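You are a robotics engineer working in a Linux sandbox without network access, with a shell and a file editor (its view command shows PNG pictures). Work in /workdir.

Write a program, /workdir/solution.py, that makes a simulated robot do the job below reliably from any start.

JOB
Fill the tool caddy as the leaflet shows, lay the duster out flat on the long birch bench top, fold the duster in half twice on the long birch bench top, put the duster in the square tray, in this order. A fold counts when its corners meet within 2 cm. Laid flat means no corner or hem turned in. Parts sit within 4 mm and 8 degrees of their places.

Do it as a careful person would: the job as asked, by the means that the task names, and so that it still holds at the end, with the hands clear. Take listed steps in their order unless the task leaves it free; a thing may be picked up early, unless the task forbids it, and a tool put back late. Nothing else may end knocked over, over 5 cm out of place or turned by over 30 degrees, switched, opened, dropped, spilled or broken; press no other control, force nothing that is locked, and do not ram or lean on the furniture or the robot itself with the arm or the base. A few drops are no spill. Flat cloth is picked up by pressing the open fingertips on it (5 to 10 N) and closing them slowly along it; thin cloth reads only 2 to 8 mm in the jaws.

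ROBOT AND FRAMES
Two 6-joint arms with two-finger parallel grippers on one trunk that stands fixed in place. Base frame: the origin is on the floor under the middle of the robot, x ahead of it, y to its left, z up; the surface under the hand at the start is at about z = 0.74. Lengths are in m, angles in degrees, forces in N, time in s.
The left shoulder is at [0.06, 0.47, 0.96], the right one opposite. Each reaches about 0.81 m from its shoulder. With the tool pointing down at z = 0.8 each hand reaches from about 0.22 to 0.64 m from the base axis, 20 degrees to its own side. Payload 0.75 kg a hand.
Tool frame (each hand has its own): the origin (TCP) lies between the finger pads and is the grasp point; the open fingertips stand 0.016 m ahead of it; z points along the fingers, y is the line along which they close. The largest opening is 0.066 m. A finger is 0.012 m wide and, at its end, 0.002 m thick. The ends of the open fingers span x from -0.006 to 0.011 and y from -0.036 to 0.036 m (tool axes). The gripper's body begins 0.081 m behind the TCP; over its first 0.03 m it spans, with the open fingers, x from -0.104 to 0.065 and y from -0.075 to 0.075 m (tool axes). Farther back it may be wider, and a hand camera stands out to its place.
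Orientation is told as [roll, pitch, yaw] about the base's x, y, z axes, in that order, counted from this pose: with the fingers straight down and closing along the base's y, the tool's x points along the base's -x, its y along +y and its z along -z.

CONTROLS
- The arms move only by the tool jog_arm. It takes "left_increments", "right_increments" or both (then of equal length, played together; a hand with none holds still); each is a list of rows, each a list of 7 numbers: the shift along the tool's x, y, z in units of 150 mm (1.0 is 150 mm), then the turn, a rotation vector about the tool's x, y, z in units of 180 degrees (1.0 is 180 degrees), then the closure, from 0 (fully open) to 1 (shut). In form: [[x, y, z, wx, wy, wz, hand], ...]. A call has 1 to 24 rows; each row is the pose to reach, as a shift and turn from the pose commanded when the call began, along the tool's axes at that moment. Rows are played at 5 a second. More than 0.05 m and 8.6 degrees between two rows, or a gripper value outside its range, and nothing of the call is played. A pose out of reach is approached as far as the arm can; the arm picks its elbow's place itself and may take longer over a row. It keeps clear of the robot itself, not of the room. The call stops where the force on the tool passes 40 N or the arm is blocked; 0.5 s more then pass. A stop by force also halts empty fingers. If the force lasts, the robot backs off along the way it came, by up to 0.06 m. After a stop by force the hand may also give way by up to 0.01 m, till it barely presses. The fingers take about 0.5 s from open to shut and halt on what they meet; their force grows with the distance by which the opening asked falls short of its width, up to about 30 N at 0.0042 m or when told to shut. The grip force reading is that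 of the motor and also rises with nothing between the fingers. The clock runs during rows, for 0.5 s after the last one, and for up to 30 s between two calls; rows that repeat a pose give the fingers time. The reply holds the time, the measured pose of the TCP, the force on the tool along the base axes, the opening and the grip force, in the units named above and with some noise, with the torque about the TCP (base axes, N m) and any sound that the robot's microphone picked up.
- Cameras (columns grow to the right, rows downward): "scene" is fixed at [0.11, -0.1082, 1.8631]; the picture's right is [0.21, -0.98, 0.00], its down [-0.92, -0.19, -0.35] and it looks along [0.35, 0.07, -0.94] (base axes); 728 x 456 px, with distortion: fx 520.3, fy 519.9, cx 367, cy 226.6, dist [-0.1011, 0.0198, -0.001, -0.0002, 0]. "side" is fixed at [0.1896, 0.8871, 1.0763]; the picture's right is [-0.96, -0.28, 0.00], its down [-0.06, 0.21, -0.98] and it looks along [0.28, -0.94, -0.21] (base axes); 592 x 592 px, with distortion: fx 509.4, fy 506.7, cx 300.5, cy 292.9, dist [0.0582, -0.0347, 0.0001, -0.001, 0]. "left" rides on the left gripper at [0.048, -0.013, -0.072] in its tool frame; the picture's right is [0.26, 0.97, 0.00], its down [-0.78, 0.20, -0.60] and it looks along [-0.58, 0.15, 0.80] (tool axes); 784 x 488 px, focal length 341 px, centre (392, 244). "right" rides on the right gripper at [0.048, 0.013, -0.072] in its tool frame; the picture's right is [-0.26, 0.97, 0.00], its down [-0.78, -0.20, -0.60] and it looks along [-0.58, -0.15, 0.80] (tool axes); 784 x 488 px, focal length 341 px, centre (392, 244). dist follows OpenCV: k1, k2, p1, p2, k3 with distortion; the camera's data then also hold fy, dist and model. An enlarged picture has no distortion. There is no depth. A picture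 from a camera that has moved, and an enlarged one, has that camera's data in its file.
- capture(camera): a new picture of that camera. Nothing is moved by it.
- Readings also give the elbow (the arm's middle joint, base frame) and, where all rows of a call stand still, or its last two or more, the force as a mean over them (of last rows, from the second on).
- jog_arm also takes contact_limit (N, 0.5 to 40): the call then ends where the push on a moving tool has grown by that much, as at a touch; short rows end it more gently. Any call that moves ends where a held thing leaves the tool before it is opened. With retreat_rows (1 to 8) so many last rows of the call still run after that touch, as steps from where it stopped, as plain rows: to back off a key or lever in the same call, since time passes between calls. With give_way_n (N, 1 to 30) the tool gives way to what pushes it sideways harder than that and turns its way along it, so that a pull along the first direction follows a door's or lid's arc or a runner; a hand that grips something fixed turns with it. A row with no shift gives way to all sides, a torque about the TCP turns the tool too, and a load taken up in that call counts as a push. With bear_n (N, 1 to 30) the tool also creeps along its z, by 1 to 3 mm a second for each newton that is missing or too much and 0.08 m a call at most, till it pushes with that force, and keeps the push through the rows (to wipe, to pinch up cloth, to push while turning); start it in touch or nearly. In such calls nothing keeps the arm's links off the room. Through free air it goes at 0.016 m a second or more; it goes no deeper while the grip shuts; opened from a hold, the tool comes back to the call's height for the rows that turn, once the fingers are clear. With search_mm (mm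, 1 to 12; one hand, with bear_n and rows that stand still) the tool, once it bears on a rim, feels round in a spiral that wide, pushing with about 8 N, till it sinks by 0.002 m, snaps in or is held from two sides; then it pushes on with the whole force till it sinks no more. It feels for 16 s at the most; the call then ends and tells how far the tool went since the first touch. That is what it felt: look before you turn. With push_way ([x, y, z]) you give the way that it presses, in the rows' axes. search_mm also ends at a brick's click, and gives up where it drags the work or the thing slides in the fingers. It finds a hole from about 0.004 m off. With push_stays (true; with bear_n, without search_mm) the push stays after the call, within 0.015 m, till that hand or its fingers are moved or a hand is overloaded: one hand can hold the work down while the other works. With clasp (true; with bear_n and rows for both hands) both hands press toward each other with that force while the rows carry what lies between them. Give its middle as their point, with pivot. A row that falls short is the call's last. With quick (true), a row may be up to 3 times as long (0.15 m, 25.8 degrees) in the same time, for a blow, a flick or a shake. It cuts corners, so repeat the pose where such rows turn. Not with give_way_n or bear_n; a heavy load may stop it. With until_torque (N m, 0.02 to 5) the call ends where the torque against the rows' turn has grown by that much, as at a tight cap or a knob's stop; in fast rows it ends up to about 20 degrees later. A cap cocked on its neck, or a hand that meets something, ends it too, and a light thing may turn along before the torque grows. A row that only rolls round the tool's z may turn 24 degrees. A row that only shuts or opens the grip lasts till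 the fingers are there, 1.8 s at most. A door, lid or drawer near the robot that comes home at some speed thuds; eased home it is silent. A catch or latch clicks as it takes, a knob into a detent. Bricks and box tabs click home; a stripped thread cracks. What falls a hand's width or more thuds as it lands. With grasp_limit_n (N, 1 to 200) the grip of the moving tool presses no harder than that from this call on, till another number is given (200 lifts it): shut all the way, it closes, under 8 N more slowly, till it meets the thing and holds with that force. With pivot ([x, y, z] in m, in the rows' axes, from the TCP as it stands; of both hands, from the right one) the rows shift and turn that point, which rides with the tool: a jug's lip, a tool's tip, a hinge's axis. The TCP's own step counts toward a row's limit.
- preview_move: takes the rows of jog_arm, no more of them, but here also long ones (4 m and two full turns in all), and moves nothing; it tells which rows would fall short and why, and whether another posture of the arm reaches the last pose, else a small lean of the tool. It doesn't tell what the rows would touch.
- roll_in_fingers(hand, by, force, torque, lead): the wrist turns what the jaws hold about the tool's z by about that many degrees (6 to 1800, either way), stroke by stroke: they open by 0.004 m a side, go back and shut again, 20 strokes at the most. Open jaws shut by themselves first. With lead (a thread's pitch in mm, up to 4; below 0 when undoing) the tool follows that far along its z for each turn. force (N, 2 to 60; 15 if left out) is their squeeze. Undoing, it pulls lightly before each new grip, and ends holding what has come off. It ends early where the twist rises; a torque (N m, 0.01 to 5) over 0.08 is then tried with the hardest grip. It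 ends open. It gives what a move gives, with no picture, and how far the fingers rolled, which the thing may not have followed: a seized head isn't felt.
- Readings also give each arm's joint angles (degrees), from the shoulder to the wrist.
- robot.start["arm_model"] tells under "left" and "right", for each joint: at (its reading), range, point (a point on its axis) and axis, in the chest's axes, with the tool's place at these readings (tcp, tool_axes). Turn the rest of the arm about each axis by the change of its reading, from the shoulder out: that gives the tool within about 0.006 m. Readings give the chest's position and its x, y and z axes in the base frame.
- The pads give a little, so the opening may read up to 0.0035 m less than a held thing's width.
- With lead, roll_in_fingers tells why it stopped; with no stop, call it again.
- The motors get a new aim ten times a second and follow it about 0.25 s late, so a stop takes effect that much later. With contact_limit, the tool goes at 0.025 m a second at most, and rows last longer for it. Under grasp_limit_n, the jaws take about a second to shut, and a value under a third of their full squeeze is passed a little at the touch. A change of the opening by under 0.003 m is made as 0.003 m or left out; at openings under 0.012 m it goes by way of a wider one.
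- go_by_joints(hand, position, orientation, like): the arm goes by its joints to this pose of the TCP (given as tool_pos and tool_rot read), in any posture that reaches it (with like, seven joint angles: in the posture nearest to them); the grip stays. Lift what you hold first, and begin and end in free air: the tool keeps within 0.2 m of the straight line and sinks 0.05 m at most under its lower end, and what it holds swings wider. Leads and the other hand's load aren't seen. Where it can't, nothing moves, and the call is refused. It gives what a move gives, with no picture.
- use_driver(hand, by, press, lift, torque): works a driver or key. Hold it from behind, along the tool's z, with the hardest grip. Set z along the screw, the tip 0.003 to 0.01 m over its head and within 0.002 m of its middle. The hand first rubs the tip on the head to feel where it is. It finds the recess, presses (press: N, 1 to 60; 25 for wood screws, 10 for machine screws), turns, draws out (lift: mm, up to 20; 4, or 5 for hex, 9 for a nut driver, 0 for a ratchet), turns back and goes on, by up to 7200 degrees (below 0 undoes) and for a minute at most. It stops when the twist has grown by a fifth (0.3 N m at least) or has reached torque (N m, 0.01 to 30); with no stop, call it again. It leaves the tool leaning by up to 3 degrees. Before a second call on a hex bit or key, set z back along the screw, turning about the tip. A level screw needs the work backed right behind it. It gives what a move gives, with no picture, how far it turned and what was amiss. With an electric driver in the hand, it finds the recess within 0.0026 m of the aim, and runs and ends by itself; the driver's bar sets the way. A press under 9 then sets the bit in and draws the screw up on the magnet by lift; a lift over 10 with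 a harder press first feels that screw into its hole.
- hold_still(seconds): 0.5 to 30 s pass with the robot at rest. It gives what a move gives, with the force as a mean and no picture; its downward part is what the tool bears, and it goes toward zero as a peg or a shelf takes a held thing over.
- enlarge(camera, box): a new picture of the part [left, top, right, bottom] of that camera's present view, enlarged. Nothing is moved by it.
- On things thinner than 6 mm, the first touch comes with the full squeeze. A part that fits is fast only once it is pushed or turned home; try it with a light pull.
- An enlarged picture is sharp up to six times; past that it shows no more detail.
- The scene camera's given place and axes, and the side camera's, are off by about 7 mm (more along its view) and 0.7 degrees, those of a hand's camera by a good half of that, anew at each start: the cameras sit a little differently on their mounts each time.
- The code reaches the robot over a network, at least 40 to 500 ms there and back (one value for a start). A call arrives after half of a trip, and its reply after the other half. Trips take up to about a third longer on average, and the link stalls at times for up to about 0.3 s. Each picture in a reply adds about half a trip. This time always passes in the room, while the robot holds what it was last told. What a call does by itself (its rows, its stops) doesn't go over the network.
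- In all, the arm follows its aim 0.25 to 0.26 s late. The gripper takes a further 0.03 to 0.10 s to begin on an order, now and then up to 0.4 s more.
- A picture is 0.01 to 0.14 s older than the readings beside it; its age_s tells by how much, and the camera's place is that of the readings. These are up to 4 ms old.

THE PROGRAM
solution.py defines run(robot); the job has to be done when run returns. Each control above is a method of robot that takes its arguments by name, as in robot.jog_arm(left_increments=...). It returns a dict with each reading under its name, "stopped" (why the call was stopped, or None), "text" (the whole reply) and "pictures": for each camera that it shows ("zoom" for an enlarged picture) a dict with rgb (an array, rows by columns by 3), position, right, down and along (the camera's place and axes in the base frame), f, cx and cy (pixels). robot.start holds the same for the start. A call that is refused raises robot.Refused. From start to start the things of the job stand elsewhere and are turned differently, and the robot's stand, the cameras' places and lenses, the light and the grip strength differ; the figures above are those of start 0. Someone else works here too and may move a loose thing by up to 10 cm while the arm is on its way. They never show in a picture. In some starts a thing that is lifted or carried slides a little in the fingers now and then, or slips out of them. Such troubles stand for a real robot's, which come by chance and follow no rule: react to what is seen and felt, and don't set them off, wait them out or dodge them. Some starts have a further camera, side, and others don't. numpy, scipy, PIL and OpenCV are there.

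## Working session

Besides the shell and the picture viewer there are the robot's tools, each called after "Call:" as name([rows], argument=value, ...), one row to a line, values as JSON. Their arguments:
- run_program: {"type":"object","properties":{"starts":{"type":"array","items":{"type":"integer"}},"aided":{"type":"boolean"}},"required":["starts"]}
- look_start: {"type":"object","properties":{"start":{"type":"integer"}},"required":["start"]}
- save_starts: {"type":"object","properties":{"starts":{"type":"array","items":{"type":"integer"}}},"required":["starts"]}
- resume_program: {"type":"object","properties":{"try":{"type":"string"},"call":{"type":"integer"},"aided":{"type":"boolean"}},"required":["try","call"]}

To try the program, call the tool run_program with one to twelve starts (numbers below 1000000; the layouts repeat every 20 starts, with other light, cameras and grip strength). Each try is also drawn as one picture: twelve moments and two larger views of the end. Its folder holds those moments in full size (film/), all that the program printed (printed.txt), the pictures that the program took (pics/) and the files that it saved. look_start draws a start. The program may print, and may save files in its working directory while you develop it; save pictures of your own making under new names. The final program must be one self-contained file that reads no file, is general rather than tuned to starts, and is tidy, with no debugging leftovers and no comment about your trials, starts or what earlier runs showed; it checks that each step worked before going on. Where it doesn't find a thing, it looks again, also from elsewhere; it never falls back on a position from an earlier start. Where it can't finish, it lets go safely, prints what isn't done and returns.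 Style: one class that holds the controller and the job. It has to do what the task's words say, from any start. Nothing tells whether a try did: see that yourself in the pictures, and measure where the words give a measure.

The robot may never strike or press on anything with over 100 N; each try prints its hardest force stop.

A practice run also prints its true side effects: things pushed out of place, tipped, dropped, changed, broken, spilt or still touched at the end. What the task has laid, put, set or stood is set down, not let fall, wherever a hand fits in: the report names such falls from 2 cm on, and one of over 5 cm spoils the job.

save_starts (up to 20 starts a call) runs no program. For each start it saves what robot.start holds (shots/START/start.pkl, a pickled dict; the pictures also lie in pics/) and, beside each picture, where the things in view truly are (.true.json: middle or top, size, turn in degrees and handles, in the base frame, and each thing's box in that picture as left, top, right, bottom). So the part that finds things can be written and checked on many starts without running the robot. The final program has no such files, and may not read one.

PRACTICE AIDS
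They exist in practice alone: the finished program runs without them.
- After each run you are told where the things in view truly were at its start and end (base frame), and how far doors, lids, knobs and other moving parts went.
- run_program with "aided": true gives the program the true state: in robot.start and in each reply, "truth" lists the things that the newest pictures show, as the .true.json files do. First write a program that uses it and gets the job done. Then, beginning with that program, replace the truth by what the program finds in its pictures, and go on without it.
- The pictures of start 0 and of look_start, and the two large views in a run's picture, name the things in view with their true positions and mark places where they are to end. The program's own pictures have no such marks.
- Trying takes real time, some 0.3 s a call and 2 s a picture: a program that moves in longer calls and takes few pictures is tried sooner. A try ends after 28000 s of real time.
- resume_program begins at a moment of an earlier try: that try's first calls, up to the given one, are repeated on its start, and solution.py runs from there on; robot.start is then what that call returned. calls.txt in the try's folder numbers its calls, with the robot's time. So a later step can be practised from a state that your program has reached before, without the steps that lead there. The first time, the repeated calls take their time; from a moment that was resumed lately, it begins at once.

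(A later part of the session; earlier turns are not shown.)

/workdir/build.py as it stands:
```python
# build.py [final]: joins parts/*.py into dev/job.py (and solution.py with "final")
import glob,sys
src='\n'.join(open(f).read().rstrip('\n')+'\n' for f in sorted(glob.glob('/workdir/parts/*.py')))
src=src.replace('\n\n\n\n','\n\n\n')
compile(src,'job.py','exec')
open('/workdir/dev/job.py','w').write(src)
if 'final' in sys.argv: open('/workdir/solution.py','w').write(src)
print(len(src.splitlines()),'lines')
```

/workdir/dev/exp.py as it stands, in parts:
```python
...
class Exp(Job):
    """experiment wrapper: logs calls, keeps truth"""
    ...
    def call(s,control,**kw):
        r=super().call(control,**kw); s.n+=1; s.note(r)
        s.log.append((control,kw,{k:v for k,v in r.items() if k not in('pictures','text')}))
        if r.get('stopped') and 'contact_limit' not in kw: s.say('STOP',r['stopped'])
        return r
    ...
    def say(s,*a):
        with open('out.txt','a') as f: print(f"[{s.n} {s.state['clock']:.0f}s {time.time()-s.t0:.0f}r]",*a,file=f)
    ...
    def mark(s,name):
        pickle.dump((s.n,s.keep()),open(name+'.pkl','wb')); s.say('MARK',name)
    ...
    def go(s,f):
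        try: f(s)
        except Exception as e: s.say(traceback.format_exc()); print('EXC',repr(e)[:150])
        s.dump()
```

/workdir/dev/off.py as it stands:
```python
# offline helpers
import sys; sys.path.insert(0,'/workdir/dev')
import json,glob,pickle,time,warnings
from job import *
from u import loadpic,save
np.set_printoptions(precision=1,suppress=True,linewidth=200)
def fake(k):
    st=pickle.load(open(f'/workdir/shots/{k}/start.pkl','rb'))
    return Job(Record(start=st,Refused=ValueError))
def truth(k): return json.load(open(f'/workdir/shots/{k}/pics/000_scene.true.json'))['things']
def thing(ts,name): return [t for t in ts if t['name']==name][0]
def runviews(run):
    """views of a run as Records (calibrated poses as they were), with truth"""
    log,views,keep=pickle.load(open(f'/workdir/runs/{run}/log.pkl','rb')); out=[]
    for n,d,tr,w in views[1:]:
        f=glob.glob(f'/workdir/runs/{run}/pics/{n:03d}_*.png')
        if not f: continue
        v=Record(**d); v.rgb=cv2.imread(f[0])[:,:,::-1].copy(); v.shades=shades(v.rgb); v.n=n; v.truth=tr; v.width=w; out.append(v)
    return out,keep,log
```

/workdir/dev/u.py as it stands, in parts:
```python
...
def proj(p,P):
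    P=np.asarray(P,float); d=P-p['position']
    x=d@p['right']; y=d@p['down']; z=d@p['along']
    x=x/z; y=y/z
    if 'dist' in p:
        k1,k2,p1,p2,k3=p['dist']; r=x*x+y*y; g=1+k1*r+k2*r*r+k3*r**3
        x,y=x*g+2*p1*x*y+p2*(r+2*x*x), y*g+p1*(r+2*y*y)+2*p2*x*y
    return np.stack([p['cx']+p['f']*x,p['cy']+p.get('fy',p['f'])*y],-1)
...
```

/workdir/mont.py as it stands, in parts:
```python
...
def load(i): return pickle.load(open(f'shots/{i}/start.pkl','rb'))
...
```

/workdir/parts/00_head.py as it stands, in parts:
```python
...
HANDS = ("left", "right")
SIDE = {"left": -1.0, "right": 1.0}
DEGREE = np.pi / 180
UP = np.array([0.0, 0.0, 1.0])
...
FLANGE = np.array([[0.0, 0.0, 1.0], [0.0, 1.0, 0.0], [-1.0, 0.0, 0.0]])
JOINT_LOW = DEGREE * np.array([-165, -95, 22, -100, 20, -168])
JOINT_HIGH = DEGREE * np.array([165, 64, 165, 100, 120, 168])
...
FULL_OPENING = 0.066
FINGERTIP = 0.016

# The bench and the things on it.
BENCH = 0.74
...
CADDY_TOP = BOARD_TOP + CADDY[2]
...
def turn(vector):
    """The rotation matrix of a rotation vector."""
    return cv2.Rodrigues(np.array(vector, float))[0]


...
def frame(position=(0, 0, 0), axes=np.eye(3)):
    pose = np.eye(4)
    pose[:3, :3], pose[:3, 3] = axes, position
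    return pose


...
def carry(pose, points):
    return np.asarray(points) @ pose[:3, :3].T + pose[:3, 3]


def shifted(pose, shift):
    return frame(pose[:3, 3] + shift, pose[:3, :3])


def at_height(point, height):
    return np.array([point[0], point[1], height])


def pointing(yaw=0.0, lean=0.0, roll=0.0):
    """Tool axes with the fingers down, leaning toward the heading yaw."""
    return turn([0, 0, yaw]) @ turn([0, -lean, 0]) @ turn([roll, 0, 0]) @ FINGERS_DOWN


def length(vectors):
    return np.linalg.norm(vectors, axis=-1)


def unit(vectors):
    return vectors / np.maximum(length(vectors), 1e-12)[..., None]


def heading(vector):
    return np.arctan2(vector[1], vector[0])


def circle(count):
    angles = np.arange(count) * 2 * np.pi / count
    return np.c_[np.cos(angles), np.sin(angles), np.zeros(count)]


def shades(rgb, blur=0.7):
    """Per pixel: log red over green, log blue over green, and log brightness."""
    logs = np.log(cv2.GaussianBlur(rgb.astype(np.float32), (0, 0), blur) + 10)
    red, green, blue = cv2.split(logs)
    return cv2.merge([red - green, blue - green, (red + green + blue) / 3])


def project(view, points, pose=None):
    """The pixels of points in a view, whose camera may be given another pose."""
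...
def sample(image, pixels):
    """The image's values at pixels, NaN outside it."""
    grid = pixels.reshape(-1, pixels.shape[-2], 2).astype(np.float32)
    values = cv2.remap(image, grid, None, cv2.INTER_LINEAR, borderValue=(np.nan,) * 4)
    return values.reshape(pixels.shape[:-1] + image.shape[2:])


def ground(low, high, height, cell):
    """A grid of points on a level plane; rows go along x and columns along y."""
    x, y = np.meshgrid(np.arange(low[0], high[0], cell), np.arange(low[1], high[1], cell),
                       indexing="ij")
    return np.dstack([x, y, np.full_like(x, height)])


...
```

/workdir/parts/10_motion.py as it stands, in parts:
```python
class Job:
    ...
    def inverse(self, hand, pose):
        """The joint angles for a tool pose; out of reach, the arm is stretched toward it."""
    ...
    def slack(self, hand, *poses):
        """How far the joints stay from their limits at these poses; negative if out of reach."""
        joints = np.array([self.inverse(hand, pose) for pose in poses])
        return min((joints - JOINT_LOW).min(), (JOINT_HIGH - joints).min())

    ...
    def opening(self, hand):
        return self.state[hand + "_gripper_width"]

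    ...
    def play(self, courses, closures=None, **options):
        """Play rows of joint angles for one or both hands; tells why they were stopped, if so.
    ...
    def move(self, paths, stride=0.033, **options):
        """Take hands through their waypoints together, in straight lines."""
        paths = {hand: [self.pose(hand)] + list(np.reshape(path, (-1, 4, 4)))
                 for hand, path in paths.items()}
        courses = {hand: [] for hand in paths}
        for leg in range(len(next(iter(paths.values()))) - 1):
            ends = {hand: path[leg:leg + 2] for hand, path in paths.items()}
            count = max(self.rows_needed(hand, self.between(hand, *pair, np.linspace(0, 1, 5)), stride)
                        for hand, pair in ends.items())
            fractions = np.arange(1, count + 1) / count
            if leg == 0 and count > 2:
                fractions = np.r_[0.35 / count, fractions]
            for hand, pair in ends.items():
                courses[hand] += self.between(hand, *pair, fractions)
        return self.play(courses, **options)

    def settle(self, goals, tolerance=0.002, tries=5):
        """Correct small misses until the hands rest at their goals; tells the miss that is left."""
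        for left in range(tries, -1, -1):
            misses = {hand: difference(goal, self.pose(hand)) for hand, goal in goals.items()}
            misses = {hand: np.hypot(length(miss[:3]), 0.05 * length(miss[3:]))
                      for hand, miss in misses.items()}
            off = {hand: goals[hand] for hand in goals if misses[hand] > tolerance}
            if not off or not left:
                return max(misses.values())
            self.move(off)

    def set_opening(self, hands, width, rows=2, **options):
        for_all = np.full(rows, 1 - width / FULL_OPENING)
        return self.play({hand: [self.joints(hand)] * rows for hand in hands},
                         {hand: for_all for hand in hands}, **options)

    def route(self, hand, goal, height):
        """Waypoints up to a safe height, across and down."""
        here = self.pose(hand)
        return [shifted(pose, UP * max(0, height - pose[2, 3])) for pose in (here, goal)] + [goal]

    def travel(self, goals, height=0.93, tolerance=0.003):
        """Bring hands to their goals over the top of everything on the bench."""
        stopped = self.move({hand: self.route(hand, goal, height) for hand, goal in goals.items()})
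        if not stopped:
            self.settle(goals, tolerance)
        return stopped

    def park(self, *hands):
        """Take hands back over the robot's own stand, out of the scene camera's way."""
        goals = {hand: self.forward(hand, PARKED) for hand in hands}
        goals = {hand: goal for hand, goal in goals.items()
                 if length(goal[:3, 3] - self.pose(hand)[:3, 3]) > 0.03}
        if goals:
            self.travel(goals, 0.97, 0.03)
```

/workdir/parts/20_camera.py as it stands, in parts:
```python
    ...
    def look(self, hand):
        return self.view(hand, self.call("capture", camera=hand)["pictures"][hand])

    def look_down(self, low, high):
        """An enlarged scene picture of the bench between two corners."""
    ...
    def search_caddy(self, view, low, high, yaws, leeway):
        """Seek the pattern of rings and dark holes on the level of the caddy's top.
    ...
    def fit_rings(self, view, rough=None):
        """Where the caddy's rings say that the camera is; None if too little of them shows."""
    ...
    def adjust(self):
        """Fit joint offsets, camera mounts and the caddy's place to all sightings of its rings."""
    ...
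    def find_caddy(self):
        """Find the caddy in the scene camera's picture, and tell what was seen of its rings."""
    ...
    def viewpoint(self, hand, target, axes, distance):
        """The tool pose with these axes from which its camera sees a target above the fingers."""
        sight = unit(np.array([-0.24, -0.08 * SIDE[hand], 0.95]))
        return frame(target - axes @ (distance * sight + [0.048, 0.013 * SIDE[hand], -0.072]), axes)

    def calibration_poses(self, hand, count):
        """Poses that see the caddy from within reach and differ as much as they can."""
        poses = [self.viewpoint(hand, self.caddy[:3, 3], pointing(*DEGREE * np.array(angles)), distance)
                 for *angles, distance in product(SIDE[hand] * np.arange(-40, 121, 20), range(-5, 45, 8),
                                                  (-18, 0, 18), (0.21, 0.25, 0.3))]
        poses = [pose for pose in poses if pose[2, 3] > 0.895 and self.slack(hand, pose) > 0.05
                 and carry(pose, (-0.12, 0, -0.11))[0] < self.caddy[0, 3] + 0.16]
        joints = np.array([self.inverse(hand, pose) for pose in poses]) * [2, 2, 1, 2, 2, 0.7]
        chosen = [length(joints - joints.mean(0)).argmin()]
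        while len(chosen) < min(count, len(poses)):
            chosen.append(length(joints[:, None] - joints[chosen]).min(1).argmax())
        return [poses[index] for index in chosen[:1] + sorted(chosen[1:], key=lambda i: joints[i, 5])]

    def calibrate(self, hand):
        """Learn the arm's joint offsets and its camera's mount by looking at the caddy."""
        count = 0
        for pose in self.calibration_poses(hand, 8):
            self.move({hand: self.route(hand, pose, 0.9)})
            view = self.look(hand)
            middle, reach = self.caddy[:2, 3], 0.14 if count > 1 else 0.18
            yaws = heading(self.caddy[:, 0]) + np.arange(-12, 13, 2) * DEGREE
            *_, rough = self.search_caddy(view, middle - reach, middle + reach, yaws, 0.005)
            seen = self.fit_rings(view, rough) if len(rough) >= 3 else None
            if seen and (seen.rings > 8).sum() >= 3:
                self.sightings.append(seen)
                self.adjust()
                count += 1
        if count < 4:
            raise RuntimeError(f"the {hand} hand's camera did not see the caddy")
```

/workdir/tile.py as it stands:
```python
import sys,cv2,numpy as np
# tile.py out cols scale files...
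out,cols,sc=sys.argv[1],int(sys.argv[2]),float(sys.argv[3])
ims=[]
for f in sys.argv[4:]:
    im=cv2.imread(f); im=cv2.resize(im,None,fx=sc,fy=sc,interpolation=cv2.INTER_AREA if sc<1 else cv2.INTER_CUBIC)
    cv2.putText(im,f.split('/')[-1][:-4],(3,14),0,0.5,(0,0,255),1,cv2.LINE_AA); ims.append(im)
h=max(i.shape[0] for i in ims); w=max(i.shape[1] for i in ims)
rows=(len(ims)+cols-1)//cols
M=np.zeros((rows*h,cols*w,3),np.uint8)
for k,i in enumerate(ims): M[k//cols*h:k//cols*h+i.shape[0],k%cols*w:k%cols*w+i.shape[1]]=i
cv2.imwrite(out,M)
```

```bash
cd /workdir
python - <<'EOF'
import re
p='parts/10_motion.py'; s=open(p).read()
s=s.replace('''            if leg == 0 and count > 2:
                fractions = np.r_[0.35 / count, fractions]
''','''            if leg == 0 and count > 2:
                fractions = np.r_[0.35 / count, fractions]
            if leg == legs - 1 and count > 1:
                fractions = np.r_[fractions[:-1], 1 - 0.3 / count, 1, 1]
''').replace('''        for leg in range(len(next(iter(paths.values()))) - 1):
''','''        legs = len(next(iter(paths.values()))) - 1
        for leg in range(legs):
''')
s=s.replace('def settle(self, goals, tolerance=0.002, tries=5):','def settle(self, goals, tolerance=0.003, tries=3):')
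s=s.replace('''    def set_opening(''','''    def trim(self, hand, spot, target, tolerance=0.001, tries=5):
        """Swing the wrist, which has the least play, until a spot of the tool is over a target."""
        for _ in range(tries):
            pose = self.pose(hand)
            miss = at_height(target - carry(pose, spot), 0)
            if length(miss) < tolerance:
                return
            wrist = carry(pose, -self.links[hand].hand * UP)
            lever = carry(pose, spot) - wrist
            swing = turn(0.7 * np.cross(UP, miss) / lever[2])
            self.move({hand: frame(wrist + swing @ (pose[:3, 3] - wrist), swing @ pose[:3, :3])})

    def set_opening(''')
s=s.replace('height=0.93, tolerance=0.003)','height=0.93, tolerance=0.004)')
open(p,'w').write(s)
p='parts/20_camera.py'; s=open(p).read()
a=s.index('    def calibration_poses'); 
s=s[:a]+'''    def calibration_poses(self, hand, count):
        """Poses that see the caddy steeply from within reach and differ as much as they can."""
        middle = self.caddy[:3, 3]
        poses = [self.viewpoint(hand, middle, pointing(*DEGREE * np.array(angles)), distance)
                 for *angles, distance in product(SIDE[hand] * np.arange(-40, 121, 20),
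                                                  range(-9, 45, 6), (-18, 0, 18), (0.21, 0.25, 0.3))]
        poses = [pose for pose in poses if pose[2, 3] > 0.895 and self.slack(hand, pose) > 0.05
                 and carry(pose, (-0.12, 0, -0.11))[0] < middle[0] + 0.16]
        slants = np.arccos([unit(carry(pose, HAND_CAMERA) - middle)[2] for pose in poses])
        poses = [pose for pose, slant in zip(poses, slants)
                 if slant < max(40 * DEGREE, slants.min() + 14 * DEGREE)]
        joints = np.array([self.inverse(hand, pose) for pose in poses]) * [2, 2, 1, 2, 2, 0.7]
        chosen = [length(joints - joints.mean(0)).argmin()]
        while len(chosen) < min(count, len(poses)):
            chosen.append(length(joints[:, None] - joints[chosen]).min(1).argmax())
        chosen[1:7] = sorted(chosen[1:7], key=lambda index: joints[index, 5])
        return [poses[index] for index in chosen]

    def calibrate(self, hand):
        """Learn the arm's joint offsets and its camera's mount by looking at the caddy."""
        count = 0
        for pose in self.calibration_poses(hand, 16):
            self.move({hand: self.route(hand, pose, 0.9)})
            view = self.look(hand)
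            seen = self.fit_rings(view) if count > 2 else None
            if not seen:
                middle = self.caddy[:2, 3]
                yaws = heading(self.caddy[:, 0]) + np.arange(-12, 13, 2) * DEGREE
                *_, rough = self.search_caddy(view, middle - 0.16, middle + 0.16, yaws, 0.005)
                seen = self.fit_rings(view, rough) if len(rough) >= 3 else None
            if seen and (seen.rings > 8).sum() >= 3:
                self.sightings.append(seen)
                self.adjust()
                count += 1
            if count == 7:
                break
        if count < 3:
            raise RuntimeError(f"the {hand} hand's camera did not see the caddy")
'''
s=s.replace("return frame(target - axes @ (distance * sight + [0.048, 0.013 * SIDE[hand], -0.072]), axes)","return frame(target - axes @ (distance * sight + HAND_CAMERA), axes)")
s=s.replace("unit(np.array([-0.24, -0.08 * SIDE[hand], 0.95]))","unit(np.array([-0.27, -0.12 * SIDE[hand], 0.95]))")
open(p,'w').write(s)
p='parts/00_head.py'; s=open(p).read()
s=s.replace("FINGERTIP = 0.016\n","FINGERTIP = 0.016\nHAND_CAMERA = np.array([0.048, 0.0, -0.072])\n")
open(p,'w').write(s)
p='dev/off.py'; s=open(p).read()
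a=s.index('    for n,d,tr,w in views[1:]:')
s=s[:a]+'''    fs=[f for f in sorted(glob.glob(f'/workdir/runs/{run}/pics/*.png'),key=lambda f:int(f.split('/')[-1].split('_')[0])) if '/000_' not in f]
    vs=views[1:]; fs=fs[len(fs)-len(vs):]
    for (n,d,tr,w),f in zip(vs,fs):
        v=Record(**d); v.rgb=cv2.imread(f)[:,:,::-1].copy(); v.shades=shades(v.rgb); v.n=n; v.truth=tr; v.width=w; v.file=f; out.append(v)
    return out,keep,log
'''
open(p,'w').write(s)
EOF
cat > parts/50_cloth_moves.py <<'EOF'
    # ---- Handling cloth ----

    def fingertip(self, hand):
        return carry(self.pose(hand), FINGERTIP * UP)

    def reaching(self, hand, point, axes):
        """A pose with the fingertips at a point, tilted outward from these axes as far as needed."""
        outward = unit(at_height(point - self.links[hand].shoulder, 0))
        poses = [turn(np.cross(outward, UP) * tilt * DEGREE) @ axes for tilt in range(0, 76, 3)]
        poses = [frame(point - FINGERTIP * tilted[:, 2], tilted) for tilted in poses]
        return max(poses, key=lambda pose: min(self.slack(hand, pose), 0.03))

    def pinch_axes(self, hand, point, closing, freedom=30):
        """Level-jawed tool axes for a pinch that closes along about the heading `closing`."""
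        outward = heading(point - self.links[hand].shoulder)
        options = []
        for swerve, flip, lean in product(range(-90, 90, 10), (-90, 90), range(-45, 46, 5)):
            yaw = closing + (swerve + flip) * DEGREE
            axes = pointing(yaw, lean * DEGREE)
            cost = (abs(lean) + 0.3 * abs(swerve) + 3 * max(0, abs(swerve) - freedom)
                    + 12 * (1 - np.cos(yaw - outward)))
            options.append((cost, axes))
        for _, axes in sorted(options, key=lambda option: option[0]):
            if self.slack(hand, frame(point - FINGERTIP * axes[:, 2], axes)) > 0.04:
                return axes
        return None

    def pinch(self, hand, point, axes, width=0.04, force=6):
        """Press the open fingertips on the cloth and close them along it."""
        low = frame(point - FINGERTIP * axes[:, 2], axes)
        self.closure[hand] = 1 - width / FULL_OPENING
        self.travel({hand: shifted(low, 0.05 * UP)}, 0.87)
        self.move({hand: shifted(low, 0.012 * UP)}, stride=0.015)
        self.trim(hand, FINGERTIP * UP, point, 0.002, 2)
        self.move({hand: shifted(self.pose(hand), UP * (point[2] - 0.003 - self.fingertip(hand)[2]))},
                  stride=0.008)
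        closing = np.r_[[self.closure[hand]] * 5, np.linspace(self.closure[hand], 1, 9), 1]
        self.play({hand: [self.joints(hand)] * len(closing)}, {hand: closing}, bear_n=force,
                  push_way=(-axes[2]).tolist())

    def lead_cloth(self, paths, stride=0.025):
        """Take fingertips through points, with the hands as upright as their reach allows."""
        return self.move({hand: [self.reaching(hand, np.array(point), self.carrying[hand])
                                 for point in path] for hand, path in paths.items()}, stride)
EOF
python build.py
cat >> dev/exp.py <<'EOF'
    def prep(s,hands=HANDS):
        s.park(*HANDS); s.sightings.append(s.find_caddy()); s.adjust()
        c=np.array(s.truth['tool caddy']['centre']); s.tc=frame(at_height(c,CADDY_TOP))
        for h in hands: s.calibrate(h); s.park(h)
        s.fix=s.caddy@np.linalg.inv(s.tc); s.carrying={}
        s.say('cal',len(s.sightings),s.fix[:3,3]*1000,*[np.degrees(s.offsets[h]) for h in HANDS]); s.mark('cal')
    def corners(s): return carry(s.fix,s.truth['duster']['own_corners'])
    def snap(s,tag=''):
        c=s.caddy[:3,3]; v=s.look_down((c[0]-.29,c[1]-.52),(c[0]+.12,c[1]-.08))
        d=s.truth['duster']; im=v.rgb.copy()
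        for i,p in enumerate(project(v,s.corners())):
            cv2.circle(im,tuple(int(x) for x in p),2,(255,0,0),-1); cv2.putText(im,str(i),tuple(int(x)+4 for x in p),0,.5,(255,0,0),1)
        g=ground((c[0]-.3,c[1]-.55),(c[0]+.14,c[1]-.06),BENCH,.001)[::-1,::-1]
        t=np.nan_to_num(sample(im.astype(np.float32),project(v,g))).astype(np.uint8)
        cv2.imwrite(f's{s.n:03d}_{tag}.png',t[:,:,::-1])
        s.say(tag,'open',d['lies_open'],'top',d['top_z'],(s.corners()*1000).round().astype(int).tolist(),[s.opening(h) for h in HANDS]); return v
    def rep(s,h,tag=''): s.say(tag,h,s.fingertip(h)*1000,'F',s.state[h+'_wrist_force'],'w',s.opening(h),s.state[h+'_finger_force'],s.state['stopped'])
EOF
cat > solution.py <<'EOF'
import sys; sys.path.insert(0,'/workdir/dev')
from exp import *
def take(s,h,i,inset=.018):
    C=s.corners(); d=unit(at_height(np.array(carry(s.fix,s.truth['duster']['centre']))-C[i],0)); p=at_height(C[i]+inset*d,BENCH+.001)
    ax=s.pinch_axes(h,p,heading(d)+np.pi/2); s.pinch(h,p,ax); s.rep(h,f'pinched {i} {p*1000}')
    s.carrying[h]=pointing(heading(-ax[:,0]))
def main(s):
    s.prep(); c=s.caddy[:3,3]; x0=c[0]-.265+.025; yl=c[1]-.125-.03; yr=yl-.27
    s.snap('heap')
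    take(s,'right',1)
    s.lead_cloth({'right':[s.fingertip('right')+[0,0,.1],[x0+.1,yl-.1,1.15]]}); s.snap('hang')
    s.lead_cloth({'right':[[x0+.03,yl-.03,1.12],[x0+.05,yl-.05,1.08],[x0+.28,yr,.77]]}); s.set_opening(['right'],.04,3)
    s.lead_cloth({'right':[s.fingertip('right')+[0,0,.1]]}); s.park('right'); s.snap('laid')
    take(s,'left',3)
    s.lead_cloth({'left':[s.fingertip('left')+[0,0,.1],[x0+.13,yl-.1,1.15]]}); s.snap('hang')
    s.lead_cloth({'left':[[x0+.2,yl-.1,1.12],[x0+.18,yl-.09,1.06],[x0,yl,.77]]}); s.snap('laid')
def run(robot): Exp(robot).go(main)
EOF
```

```text
586 lines
```

Call:
run_program(starts=[0,7,9,15], aided=true)

```text
start 0: the program ran to its end; ended at 128 s after 60 calls; force stops 0; side effects: duster is still touched; picture: runs/009_start0/film.png
truly, at the start (base frame, m): parts tube middle [0.394, 0.044, 0.783], turned 16.0 degrees; parts tube middle [0.456, 0.061, 0.783], turned 40.0 degrees; parts tube middle [0.456, 0.205, 0.783], turned 17.0 degrees; parts tube middle [0.387, 0.169, 0.783], turned -112.0 degrees; gear oil dropper middle [0.342, 0.16, 0.789], turned -168.0 degrees; round pin punch middle [0.43, 0.13, 0.791], turned -90.0 degrees; duster middle [0.494, -0.188, 0.756], its own corners [[0.578, -0.139, 0.741], [0.59, -0.223, 0.748], [0.405, -0.196, 0.741], [0.432, -0.128, 0.741]], 27% lying open; long birch bench top top [0.67, -0.16, 0.74], turned -90.0 degrees; square tray top [0.413, -0.469, 0.744], turned -93.0 degrees; tool caddy middle [0.535, 0.13, 0.766], turned -90.0 degrees; caddy board middle [0.45, 0.13, 0.744], turned -90.0 degrees
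truly, at the end (base frame, m): parts tube middle [0.394, 0.044, 0.783], turned 16.0 degrees; parts tube middle [0.456, 0.061, 0.783], turned 40.0 degrees; parts tube middle [0.456, 0.205, 0.783], turned 17.0 degrees; parts tube middle [0.387, 0.169, 0.783], turned -112.0 degrees; gear oil dropper middle [0.342, 0.16, 0.789], turned -168.0 degrees; round pin punch middle [0.43, 0.13, 0.791], turned -90.0 degrees; duster middle [0.409, -0.085, 0.758], its own corners [[0.4, -0.133, 0.741], [0.47, -0.121, 0.742], [0.492, -0.156, 0.747], [0.288, -0.018, 0.773]], 24% lying open; long birch bench top top [0.67, -0.16, 0.74], turned -90.0 degrees; square tray top [0.413, -0.469, 0.744], turned -93.0 degrees; caddy board middle [0.45, 0.13, 0.744], turned -90.0 degrees; tool caddy middle [0.535, 0.13, 0.766], turned -90.0 degrees

start 7: the program ran to its end; ended at 132 s after 66 calls; force stops 0; side effects: duster is still touched; picture: runs/009_start7/film.png
truly, at the start (base frame, m): parts tube middle [0.443, 0.181, 0.783], turned -153.0 degrees; parts tube middle [0.352, 0.246, 0.783], turned -158.0 degrees; parts tube middle [0.395, 0.219, 0.783], turned -91.0 degrees; parts tube middle [0.331, 0.319, 0.783], turned -7.0 degrees; gear oil dropper middle [0.426, 0.307, 0.789], turned 170.0 degrees; round pin punch middle [0.43, 0.23, 0.791], turned -90.0 degrees; duster middle [0.395, -0.046, 0.755], its own corners [[0.454, 0.007, 0.741], [0.491, -0.063, 0.749], [0.304, -0.065, 0.741], [0.346, 0.037, 0.741]], 27% lying open; long birch bench top top [0.67, -0.06, 0.74], turned -90.0 degrees; square tray top [0.403, -0.341, 0.744], turned -84.0 degrees; caddy board middle [0.45, 0.23, 0.744], turned -90.0 degrees; tool caddy middle [0.535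, 0.23, 0.766], turned -90.0 degrees; square tray middle [0.403, -0.341, 0.752], turned -84.0 degrees
truly, at the end (base frame, m): parts tube middle [0.443, 0.181, 0.783], turned -153.0 degrees; parts tube middle [0.352, 0.246, 0.783], turned -158.0 degrees; parts tube middle [0.395, 0.219, 0.783], turned -91.0 degrees; parts tube middle [0.331, 0.319, 0.783], turned -7.0 degrees; gear oil dropper middle [0.426, 0.307, 0.789], turned 170.0 degrees; round pin punch middle [0.43, 0.23, 0.791], turned -90.0 degrees; duster middle [0.427, -0.014, 0.755], its own corners [[0.474, 0.013, 0.741], [0.553, -0.09, 0.745], [0.466, 0.013, 0.741], [0.284, 0.074, 0.783]], 39% lying open; long birch bench top top [0.67, -0.06, 0.74], turned -90.0 degrees; square tray top [0.403, -0.341, 0.744], turned -84.0 degrees; caddy board middle [0.45, 0.23, 0.744], turned -90.0 degrees; tool caddy middle [0.535, 0.23, 0.766], turned -90.0 degrees; square tray middle [0.403, -0.341, 0.752], turned -84.0 degrees

start 9: the program ran to its end; ended at 130 s after 67 calls; force stops 1, the hardest at 40 N; side effects: duster is still touched; picture: runs/009_start9/film.png
truly, at the start (base frame, m): parts tube middle [0.403, 0.04, 0.783], turned 117.0 degrees; parts tube middle [0.352, -0.028, 0.783], turned 76.0 degrees; parts tube middle [0.428, 0.165, 0.783], turned -90.0 degrees; parts tube middle [0.362, 0.103, 0.783], turned -80.0 degrees; gear oil dropper middle [0.345, 0.16, 0.789], turned -90.0 degrees; round pin punch middle [0.43, 0.08, 0.791], turned -90.0 degrees; duster middle [0.467, -0.222, 0.756], its own corners [[0.545, -0.196, 0.741], [0.555, -0.277, 0.752], [0.388, -0.206, 0.741], [0.409, -0.164, 0.742]], 24% lying open; long birch bench top top [0.67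, -0.21, 0.74], turned -90.0 degrees; square tray top [0.421, -0.509, 0.744], turned -84.0 degrees; caddy board middle [0.45, 0.08, 0.744], turned -90.0 degrees; tool caddy middle [0.535, 0.08, 0.766], turned -90.0 degrees
truly, at the end (base frame, m): parts tube middle [0.403, 0.04, 0.783], turned 117.0 degrees; parts tube middle [0.352, -0.027, 0.783], turned 77.0 degrees; parts tube middle [0.428, 0.165, 0.783], turned -90.0 degrees; parts tube middle [0.362, 0.103, 0.783], turned -80.0 degrees; gear oil dropper middle [0.345, 0.16, 0.789], turned -90.0 degrees; round pin punch middle [0.43, 0.08, 0.791], turned -90.0 degrees; duster middle [0.454, -0.154, 0.816], its own corners [[0.546, -0.156, 0.756], [0.448, -0.214, 0.741], [0.449, -0.127, 0.741], [0.456, -0.154, 0.982]], 16% lying open; long birch bench top top [0.67, -0.21, 0.74], turned -90.0 degrees; square tray top [0.421, -0.509, 0.744], turned -84.0 degrees; tool caddy middle [0.535, 0.08, 0.766], turned -90.0 degrees; caddy board middle [0.45, 0.08, 0.744], turned -90.0 degrees; square tray middle [0.421, -0.509, 0.752], turned -84.0 degrees

start 15: the program ran to its end; ended at 158 s after 67 calls; force stops 0; side effects: none; picture: runs/009_start15/film.png
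truly, at the start (base frame, m): parts tube middle [0.342, 0.026, 0.783], turned 41.0 degrees; parts tube middle [0.408, 0.056, 0.783], turned 52.0 degrees; parts tube middle [0.397, 0.187, 0.783], turned 45.0 degrees; parts tube middle [0.336, 0.124, 0.783], turned -142.0 degrees; gear oil dropper middle [0.306, 0.189, 0.789], turned 144.0 degrees; round pin punch middle [0.38, 0.13, 0.791], turned -90.0 degrees; duster middle [0.373, -0.152, 0.756], its own corners [[0.437, -0.13, 0.741], [0.472, -0.191, 0.754], [0.26, -0.169, 0.741], [0.294, -0.119, 0.746]], 25% lying open; long birch bench top top [0.62, -0.16, 0.74], turned -90.0 degrees; square tray top [0.384, -0.467, 0.744], turned -90.0 degrees; tool caddy middle [0.485, 0.13, 0.766], turned -90.0 degrees; caddy board middle [0.4, 0.13, 0.744], turned -90.0 degrees
truly, at the end (base frame, m): parts tube middle [0.342, 0.026, 0.783], turned 41.0 degrees; parts tube middle [0.408, 0.056, 0.783], turned 52.0 degrees; parts tube middle [0.397, 0.187, 0.783], turned 45.0 degrees; parts tube middle [0.336, 0.124, 0.783], turned -142.0 degrees; gear oil dropper middle [0.306, 0.189, 0.789], turned 144.0 degrees; round pin punch middle [0.38, 0.13, 0.791], turned -90.0 degrees; duster middle [0.417, -0.179, 0.75], its own corners [[0.425, -0.234, 0.741], [0.56, -0.3, 0.755], [0.401, -0.234, 0.741], [0.321, -0.05, 0.742]], 44% lying open; long birch bench top top [0.62, -0.16, 0.74], turned -90.0 degrees; square tray top [0.384, -0.467, 0.744], turned -90.0 degrees; caddy board middle [0.4, 0.13, 0.744], turned -90.0 degrees; tool caddy middle [0.485, 0.13, 0.766], turned -90.0 degrees
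```

```bash
cd /workdir && for k in 0 7 9 15; do cat runs/009_start$k/out.txt; done; python tile.py v/a.png 5 0.75 runs/009_start{0,7,9,15}/s[0-9]*.png
```

```text
[35 62s 51r] cal 15 [-1.9 -2.9  0. ] [-0.1 -0.1 -0.2  0.5  1.  -1.6] [ 0.2  0.3 -0.3 -0.3  0.6  4.5]
[35 62s 51r] MARK cal
[36 62s 52r] heap open 0.27 top 0.801 [[577, -140, 741], [589, -223, 748], [404, -197, 741], [431, -129, 741]] [0.066, 0.066]
[42 82s 80r] STOP stopped in row 13 (right hand): the held thing left the tool; the commanded pose is now the measured one
[42 82s 80r] pinched 1 [ 572.1 -217.4  741. ] right [ 575.  -213.9  741.1] F [-6.9, -5.6, 2.2] w 0.0056 0.0 stopped in row 13 (right hand): the held thing left the tool; the commanded pose is now the measured one
[44 87s 93r] hang open 0.14 top 1.162 [[351, -174, 898], [377, -124, 1152], [390, -126, 876], [398, -96, 766]] [0.066, 0.0018]
[50 103s 114r] laid open 0.4 top 0.777 [[396, -229, 741], [576, -299, 754], [389, -143, 741], [358, -18, 746]] [0.066, 0.0398]
[56 118s 130r] pinched 3 [368.1 -33.4 741. ] left [367.9 -37.7 741.9] F [-4.9, 8.5, 7.9] w 0.0016 30.5 None
[58 122s 143r] hang open 0.11 top 1.15 [[393, -141, 900], [356, -103, 796], [412, -180, 906], [420, -118, 1123]] [0.0016, 0.0398]
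[60 128s 155r] laid open 0.24 top 0.787 [[399, -134, 741], [469, -122, 742], [491, -157, 747], [286, -20, 773]] [0.0016, 0.0398]
[39 67s 55r] cal 15 [ 4.3 -2.3  0. ] [ 1.7 -0.1  0.  -2.2 -3.1 -2.3] [ 0.6  0.5 -0.5 -4.   0.3 -3.9]
[39 67s 55r] MARK cal
[40 67s 56r] heap open 0.27 top 0.792 [[458, 0, 741], [495, -70, 749], [308, -70, 741], [351, 31, 741]] [0.066, 0.066]
[47 87s 86r] pinched 1 [477.  -66.6 741. ] right [478.8 -63.9 741.3] F [-3.4, -2.9, 9.2] w 0.0083 15.7 None
[49 92s 100r] hang open 0.16 top 1.168 [[387, -57, 894], [410, -50, 1168], [385, -28, 894], [355, 3, 781]] [0.066, 0.0083]
[55 107s 123r] laid open 0.42 top 0.78 [[473, -97, 741], [613, -222, 743], [440, -44, 747], [293, -15, 741]] [0.066, 0.0401]
[62 121s 138r] pinched 3 [309.6 -22.4 741. ] left [313.2 -25.8 741.4] F [-4.2, 8.9, 10.1] w 0.0019 33.1 None
[64 126s 150r] hang open 0.16 top 1.15 [[457, -16, 897], [470, -88, 791], [447, -34, 912], [414, -20, 1135]] [0.0019, 0.0401]
[66 131s 163r] laid open 0.39 top 0.792 [[478, 6, 741], [556, -97, 745], [470, 6, 741], [289, 69, 783]] [0.0019, 0.0401]
[35 62s 51r] cal 15 [ 9.4 -0.3  0. ] [-0.9  0.  -0.3  2.3 -2.1 -4.1] [-1.3 -0.  -0.   3.2 -1.9  4. ]
[35 62s 51r] MARK cal
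[36 62s 52r] heap open 0.24 top 0.797 [[554, -197, 741], [564, -278, 752], [397, -207, 741], [418, -165, 742]] [0.0659, 0.0659]
[45 80s 72r] pinched 1 [ 548.8 -268.2  741. ] right [ 550.3 -266.   740.6] F [-6.1, -2.4, 9.1] w 0.0086 15.6 None
[47 85s 86r] hang open 0.16 top 1.169 [[362, -212, 898], [416, -192, 1168], [387, -185, 915], [391, -143, 798]] [0.0659, 0.0086]
[54 102s 106r] laid open 0.39 top 0.784 [[481, -294, 742], [597, -357, 746], [475, -259, 741], [380, -66, 741]] [0.0659, 0.0406]
[62 118s 123r] pinched 3 [387.8 -82.  741. ] left [395.2 -83.3 744.1] F [-3.3, 6.0, 9.9] w 0.0016 23.1 None
[64 122s 133r] hang open 0.13 top 1.143 [[513, -174, 904], [476, -210, 759], [433, -165, 856], [429, -168, 1121]] [0.0012, 0.0406]
[66 130s 147r] STOP stopped in row 5 (left hand): the force on the tool passed its limit at 40 N (the readings are from after the stop); the commanded pose is now the measured one
[67 130s 148r] laid open 0.16 top 0.995 [[551, -161, 750], [457, -215, 741], [458, -128, 741], [465, -154, 976]] [0.0012, 0.0406]
[40 83s 64r] cal 15 [ 0.3 -1.9  0. ] [ 0.3  0.  -0.6  0.2  0.2  0.8] [ 0.6  0.2 -0.3 -2.3  0.4  0.7]
[40 83s 64r] MARK cal
[41 83s 65r] heap open 0.25 top 0.792 [[437, -132, 741], [472, -193, 754], [260, -171, 741], [294, -121, 746]] [0.066, 0.066]
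[48 106s 95r] pinched 1 [ 455.3 -186.7  741. ] right [ 454.2 -185.3  740. ] F [-1.8, -1.7, 7.5] w 0.0017 5.3 None
[50 111s 109r] hang open 0.17 top 1.176 [[346, -144, 930], [360, -136, 1163], [320, -143, 934], [331, -66, 822]] [0.066, 0.0018]
[56 128s 133r] laid open 0.44 top 0.779 [[425, -236, 741], [562, -300, 751], [401, -236, 741], [325, -48, 741]] [0.066, 0.0398]
[63 146s 153r] pinched 3 [335.6 -62.9 741. ] left [339.4 -65.4 742.8] F [1.7, -2.3, 10.3] w 0.0 15.3 None
[65 151s 159r] hang open 0.44 top 0.778 [[425, -236, 741], [560, -302, 755], [401, -236, 741], [321, -52, 742]] [0.0, 0.0398]
[67 157s 164r] laid open 0.44 top 0.778 [[425, -236, 741], [560, -302, 755], [401, -236, 741], [321, -52, 742]] [0.0, 0.0398]
```

View /workdir/v/a.png

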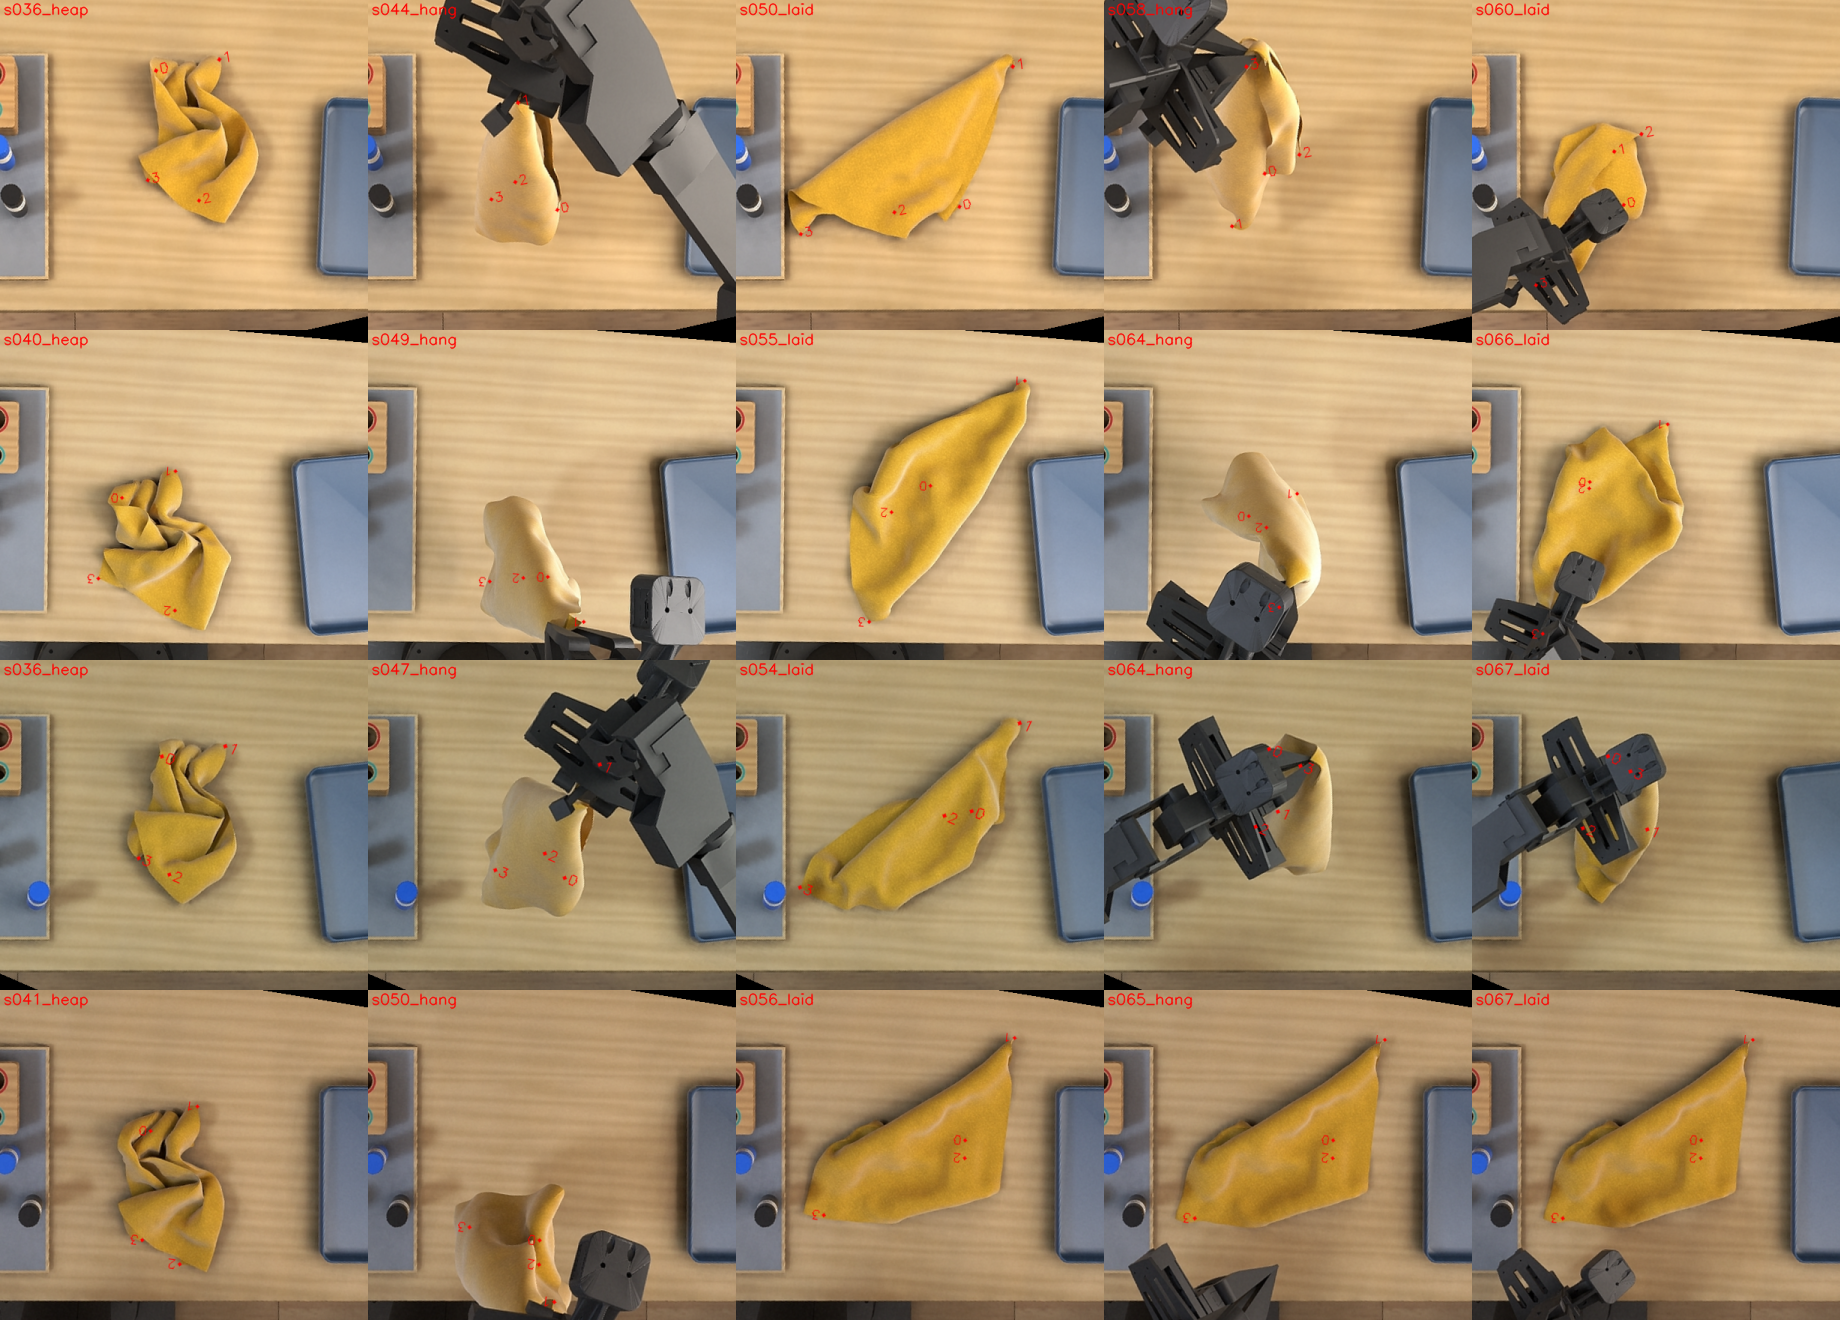

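```bash
cd /workdir && python - <<'EOF'
import pickle
log,_,_=pickle.load(open('runs/009_start9/log.pkl','rb'))
for c,kw,r in log[-5:]:
    if c=='jog_arm': print(r['left_joint angles'],r['left_wrist_force'],r['left_tool_pos'],r['left_tool_rot'],r['stopped'])
EOF
python - <<'EOF'
p='/workdir/parts/00_head.py'; s=open(p).read()
s=s.replace("[-165, -95, 22, -100, 20, -168]","[-165, -95, 27, -100, 20, -168]")
open(p,'w').write(s)
p='/workdir/parts/50_cloth_moves.py'; s=open(p).read()
s=s.replace("return max(poses, key=lambda pose: min(self.slack(hand, pose), 0.03))","return max(poses, key=lambda pose: min(self.slack(hand, pose), 0.15))")
s=s.replace("range(0, 76, 3)","range(0, 81, 2)")
s=s.replace('''        self.play({hand: [self.joints(hand)] * len(closing)}, {hand: closing}, bear_n=force,
                  push_way=(-axes[2]).tolist())
''','''        if self.play({hand: [self.joints(hand)] * len(closing)}, {hand: closing}, bear_n=force,
                     push_way=(-axes[2]).tolist()):
            self.set_opening([hand], 0, 3)
        self.carrying[hand] = pointing(heading(-axes[:, 0]))
''')
open(p,'w').write(s)
EOF
python build.py
cat >> dev/exp.py <<'EOF'
    def side(s,tag=''):
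        p=s.robot.start['pictures'].get('side') if not hasattr(s,'sidepic') else s.sidepic
        if p is None: return
        s.sidepic=p; from u import proj
        c=s.caddy[:3,3]; uv=proj(p,np.array([[x,c[1]-y,z] for x in (c[0]-.29,c[0]+.1) for y in (.13,.45) for z in (.73,1.15)]))
        box=np.clip(np.r_[uv.min(0),uv.max(0)],0,591).astype(int).tolist()
        z=s.robot.enlarge(camera='side',box=box)['pictures']['zoom']['rgb']; s.n+=1
        k=440/z.shape[0]; cv2.imwrite(f's{s.n:03d}_side_{tag}.png',cv2.resize(z,None,fx=k,fy=k,interpolation=cv2.INTER_AREA)[:,:,::-1])
    def take(s,h,i,inset=.018,closing=None,width=.04):
        for k in range(3):
            C=s.corners(); d=unit(at_height(np.array(carry(s.fix,s.truth['duster']['centre']))-C[i],0)); p=at_height(C[i]+(inset+.008*k)*d,BENCH+.001)
            ax=s.pinch_axes(h,p,heading(d)+np.pi/2 if closing is None else closing); s.pinch(h,p,ax,width)
            s.move({h:shifted(s.pose(h),.03*UP)}); s.rep(h,f'pinched {i} {p*1000}')
            if s.opening(h)>.0008: return
            s.park(h); s.snap('missed')
        raise RuntimeError('no pinch')
    def drop(s,*hands,w=.035):
        s.set_opening(hands,w,3); s.move({h:shifted(s.pose(h),.08*UP) for h in hands}); s.park(*hands)
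EOF
cat > solution.py <<'EOF'
import sys; sys.path.insert(0,'/workdir/dev')
from exp import *
def main(s):
    s.prep(); c=s.caddy[:3,3]; x0=c[0]-.265+.035; yl=c[1]-.125-.04; yr=yl-.24; ym=(yl+yr)/2
    s.snap('heap')
    s.take('right',1)
    s.lead_cloth({'right':[s.fingertip('right')+[0,-.02,.06],[x0+.1,ym-.1,.82],[x0+.08,ym-.1,.76]]}); s.drop('right'); s.snap('moved')
    s.take('right',0)
    s.lead_cloth({'right':[s.fingertip('right')+[0,0,.06],[x0+.06,yl-.02,.82],[x0+.03,yl-.01,.76]]}); s.drop('right'); s.snap('moved')
    s.take('left',0,closing=np.pi/2); s.take('right',1,closing=np.pi/2)
    def both(path,half=.12,**kw): s.lead_cloth({'left':[[x,ym+half,z] for x,z in path],'right':[[x,ym-half,z] for x,z in path]},**kw)
    s.carrying={h:pointing(0) for h in HANDS}
    both([(x0+.1,.9),(x0+.12,1.06)],.10); s.side('hang'); s.snap('hang')
    for half in (.115,.125): both([(x0+.12,1.06)],half); s.rep('left'); s.rep('right'); s.snap('stretch')
    both([(x0+.27,1.04)]); s.side('far')
    both([(x0+.26,1.0),(x0+.13,.87)]); s.side('half')
    both([(x0+.02,.77),(x0,.75)]); s.side('down'); s.drop(*HANDS); s.snap('laid'); s.mark('flat')
def run(robot): Exp(robot).go(main)
EOF
```

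```text
[60.9, 44.6, 0.0, 31.4, -2.1, 35.5, -1.5] [-6.2, 11.2, -2.7] [0.419, -0.1655, 1.1318] [9.3, -68.3, -69.6] None
[57.0, 59.2, 0.0, 7.5, -2.2, 60.1, -5.3] [2.0, -3.1, 4.7] [0.4596, -0.1332, 1.062] [10.3, -52.6, -67.4] None
[58.2, 63.8, 0.0, 8.7, -2.8, 55.9, -5.0] [-2.1, 1.6, -4.5] [0.4554, -0.1533, 1.0059] [10.4, -51.0, -68.6] stopped in row 5 (left hand): the force on the tool passed its limit at 40 N (the readings are from after the stop); the commanded pose is now the measured one
588 lines
```

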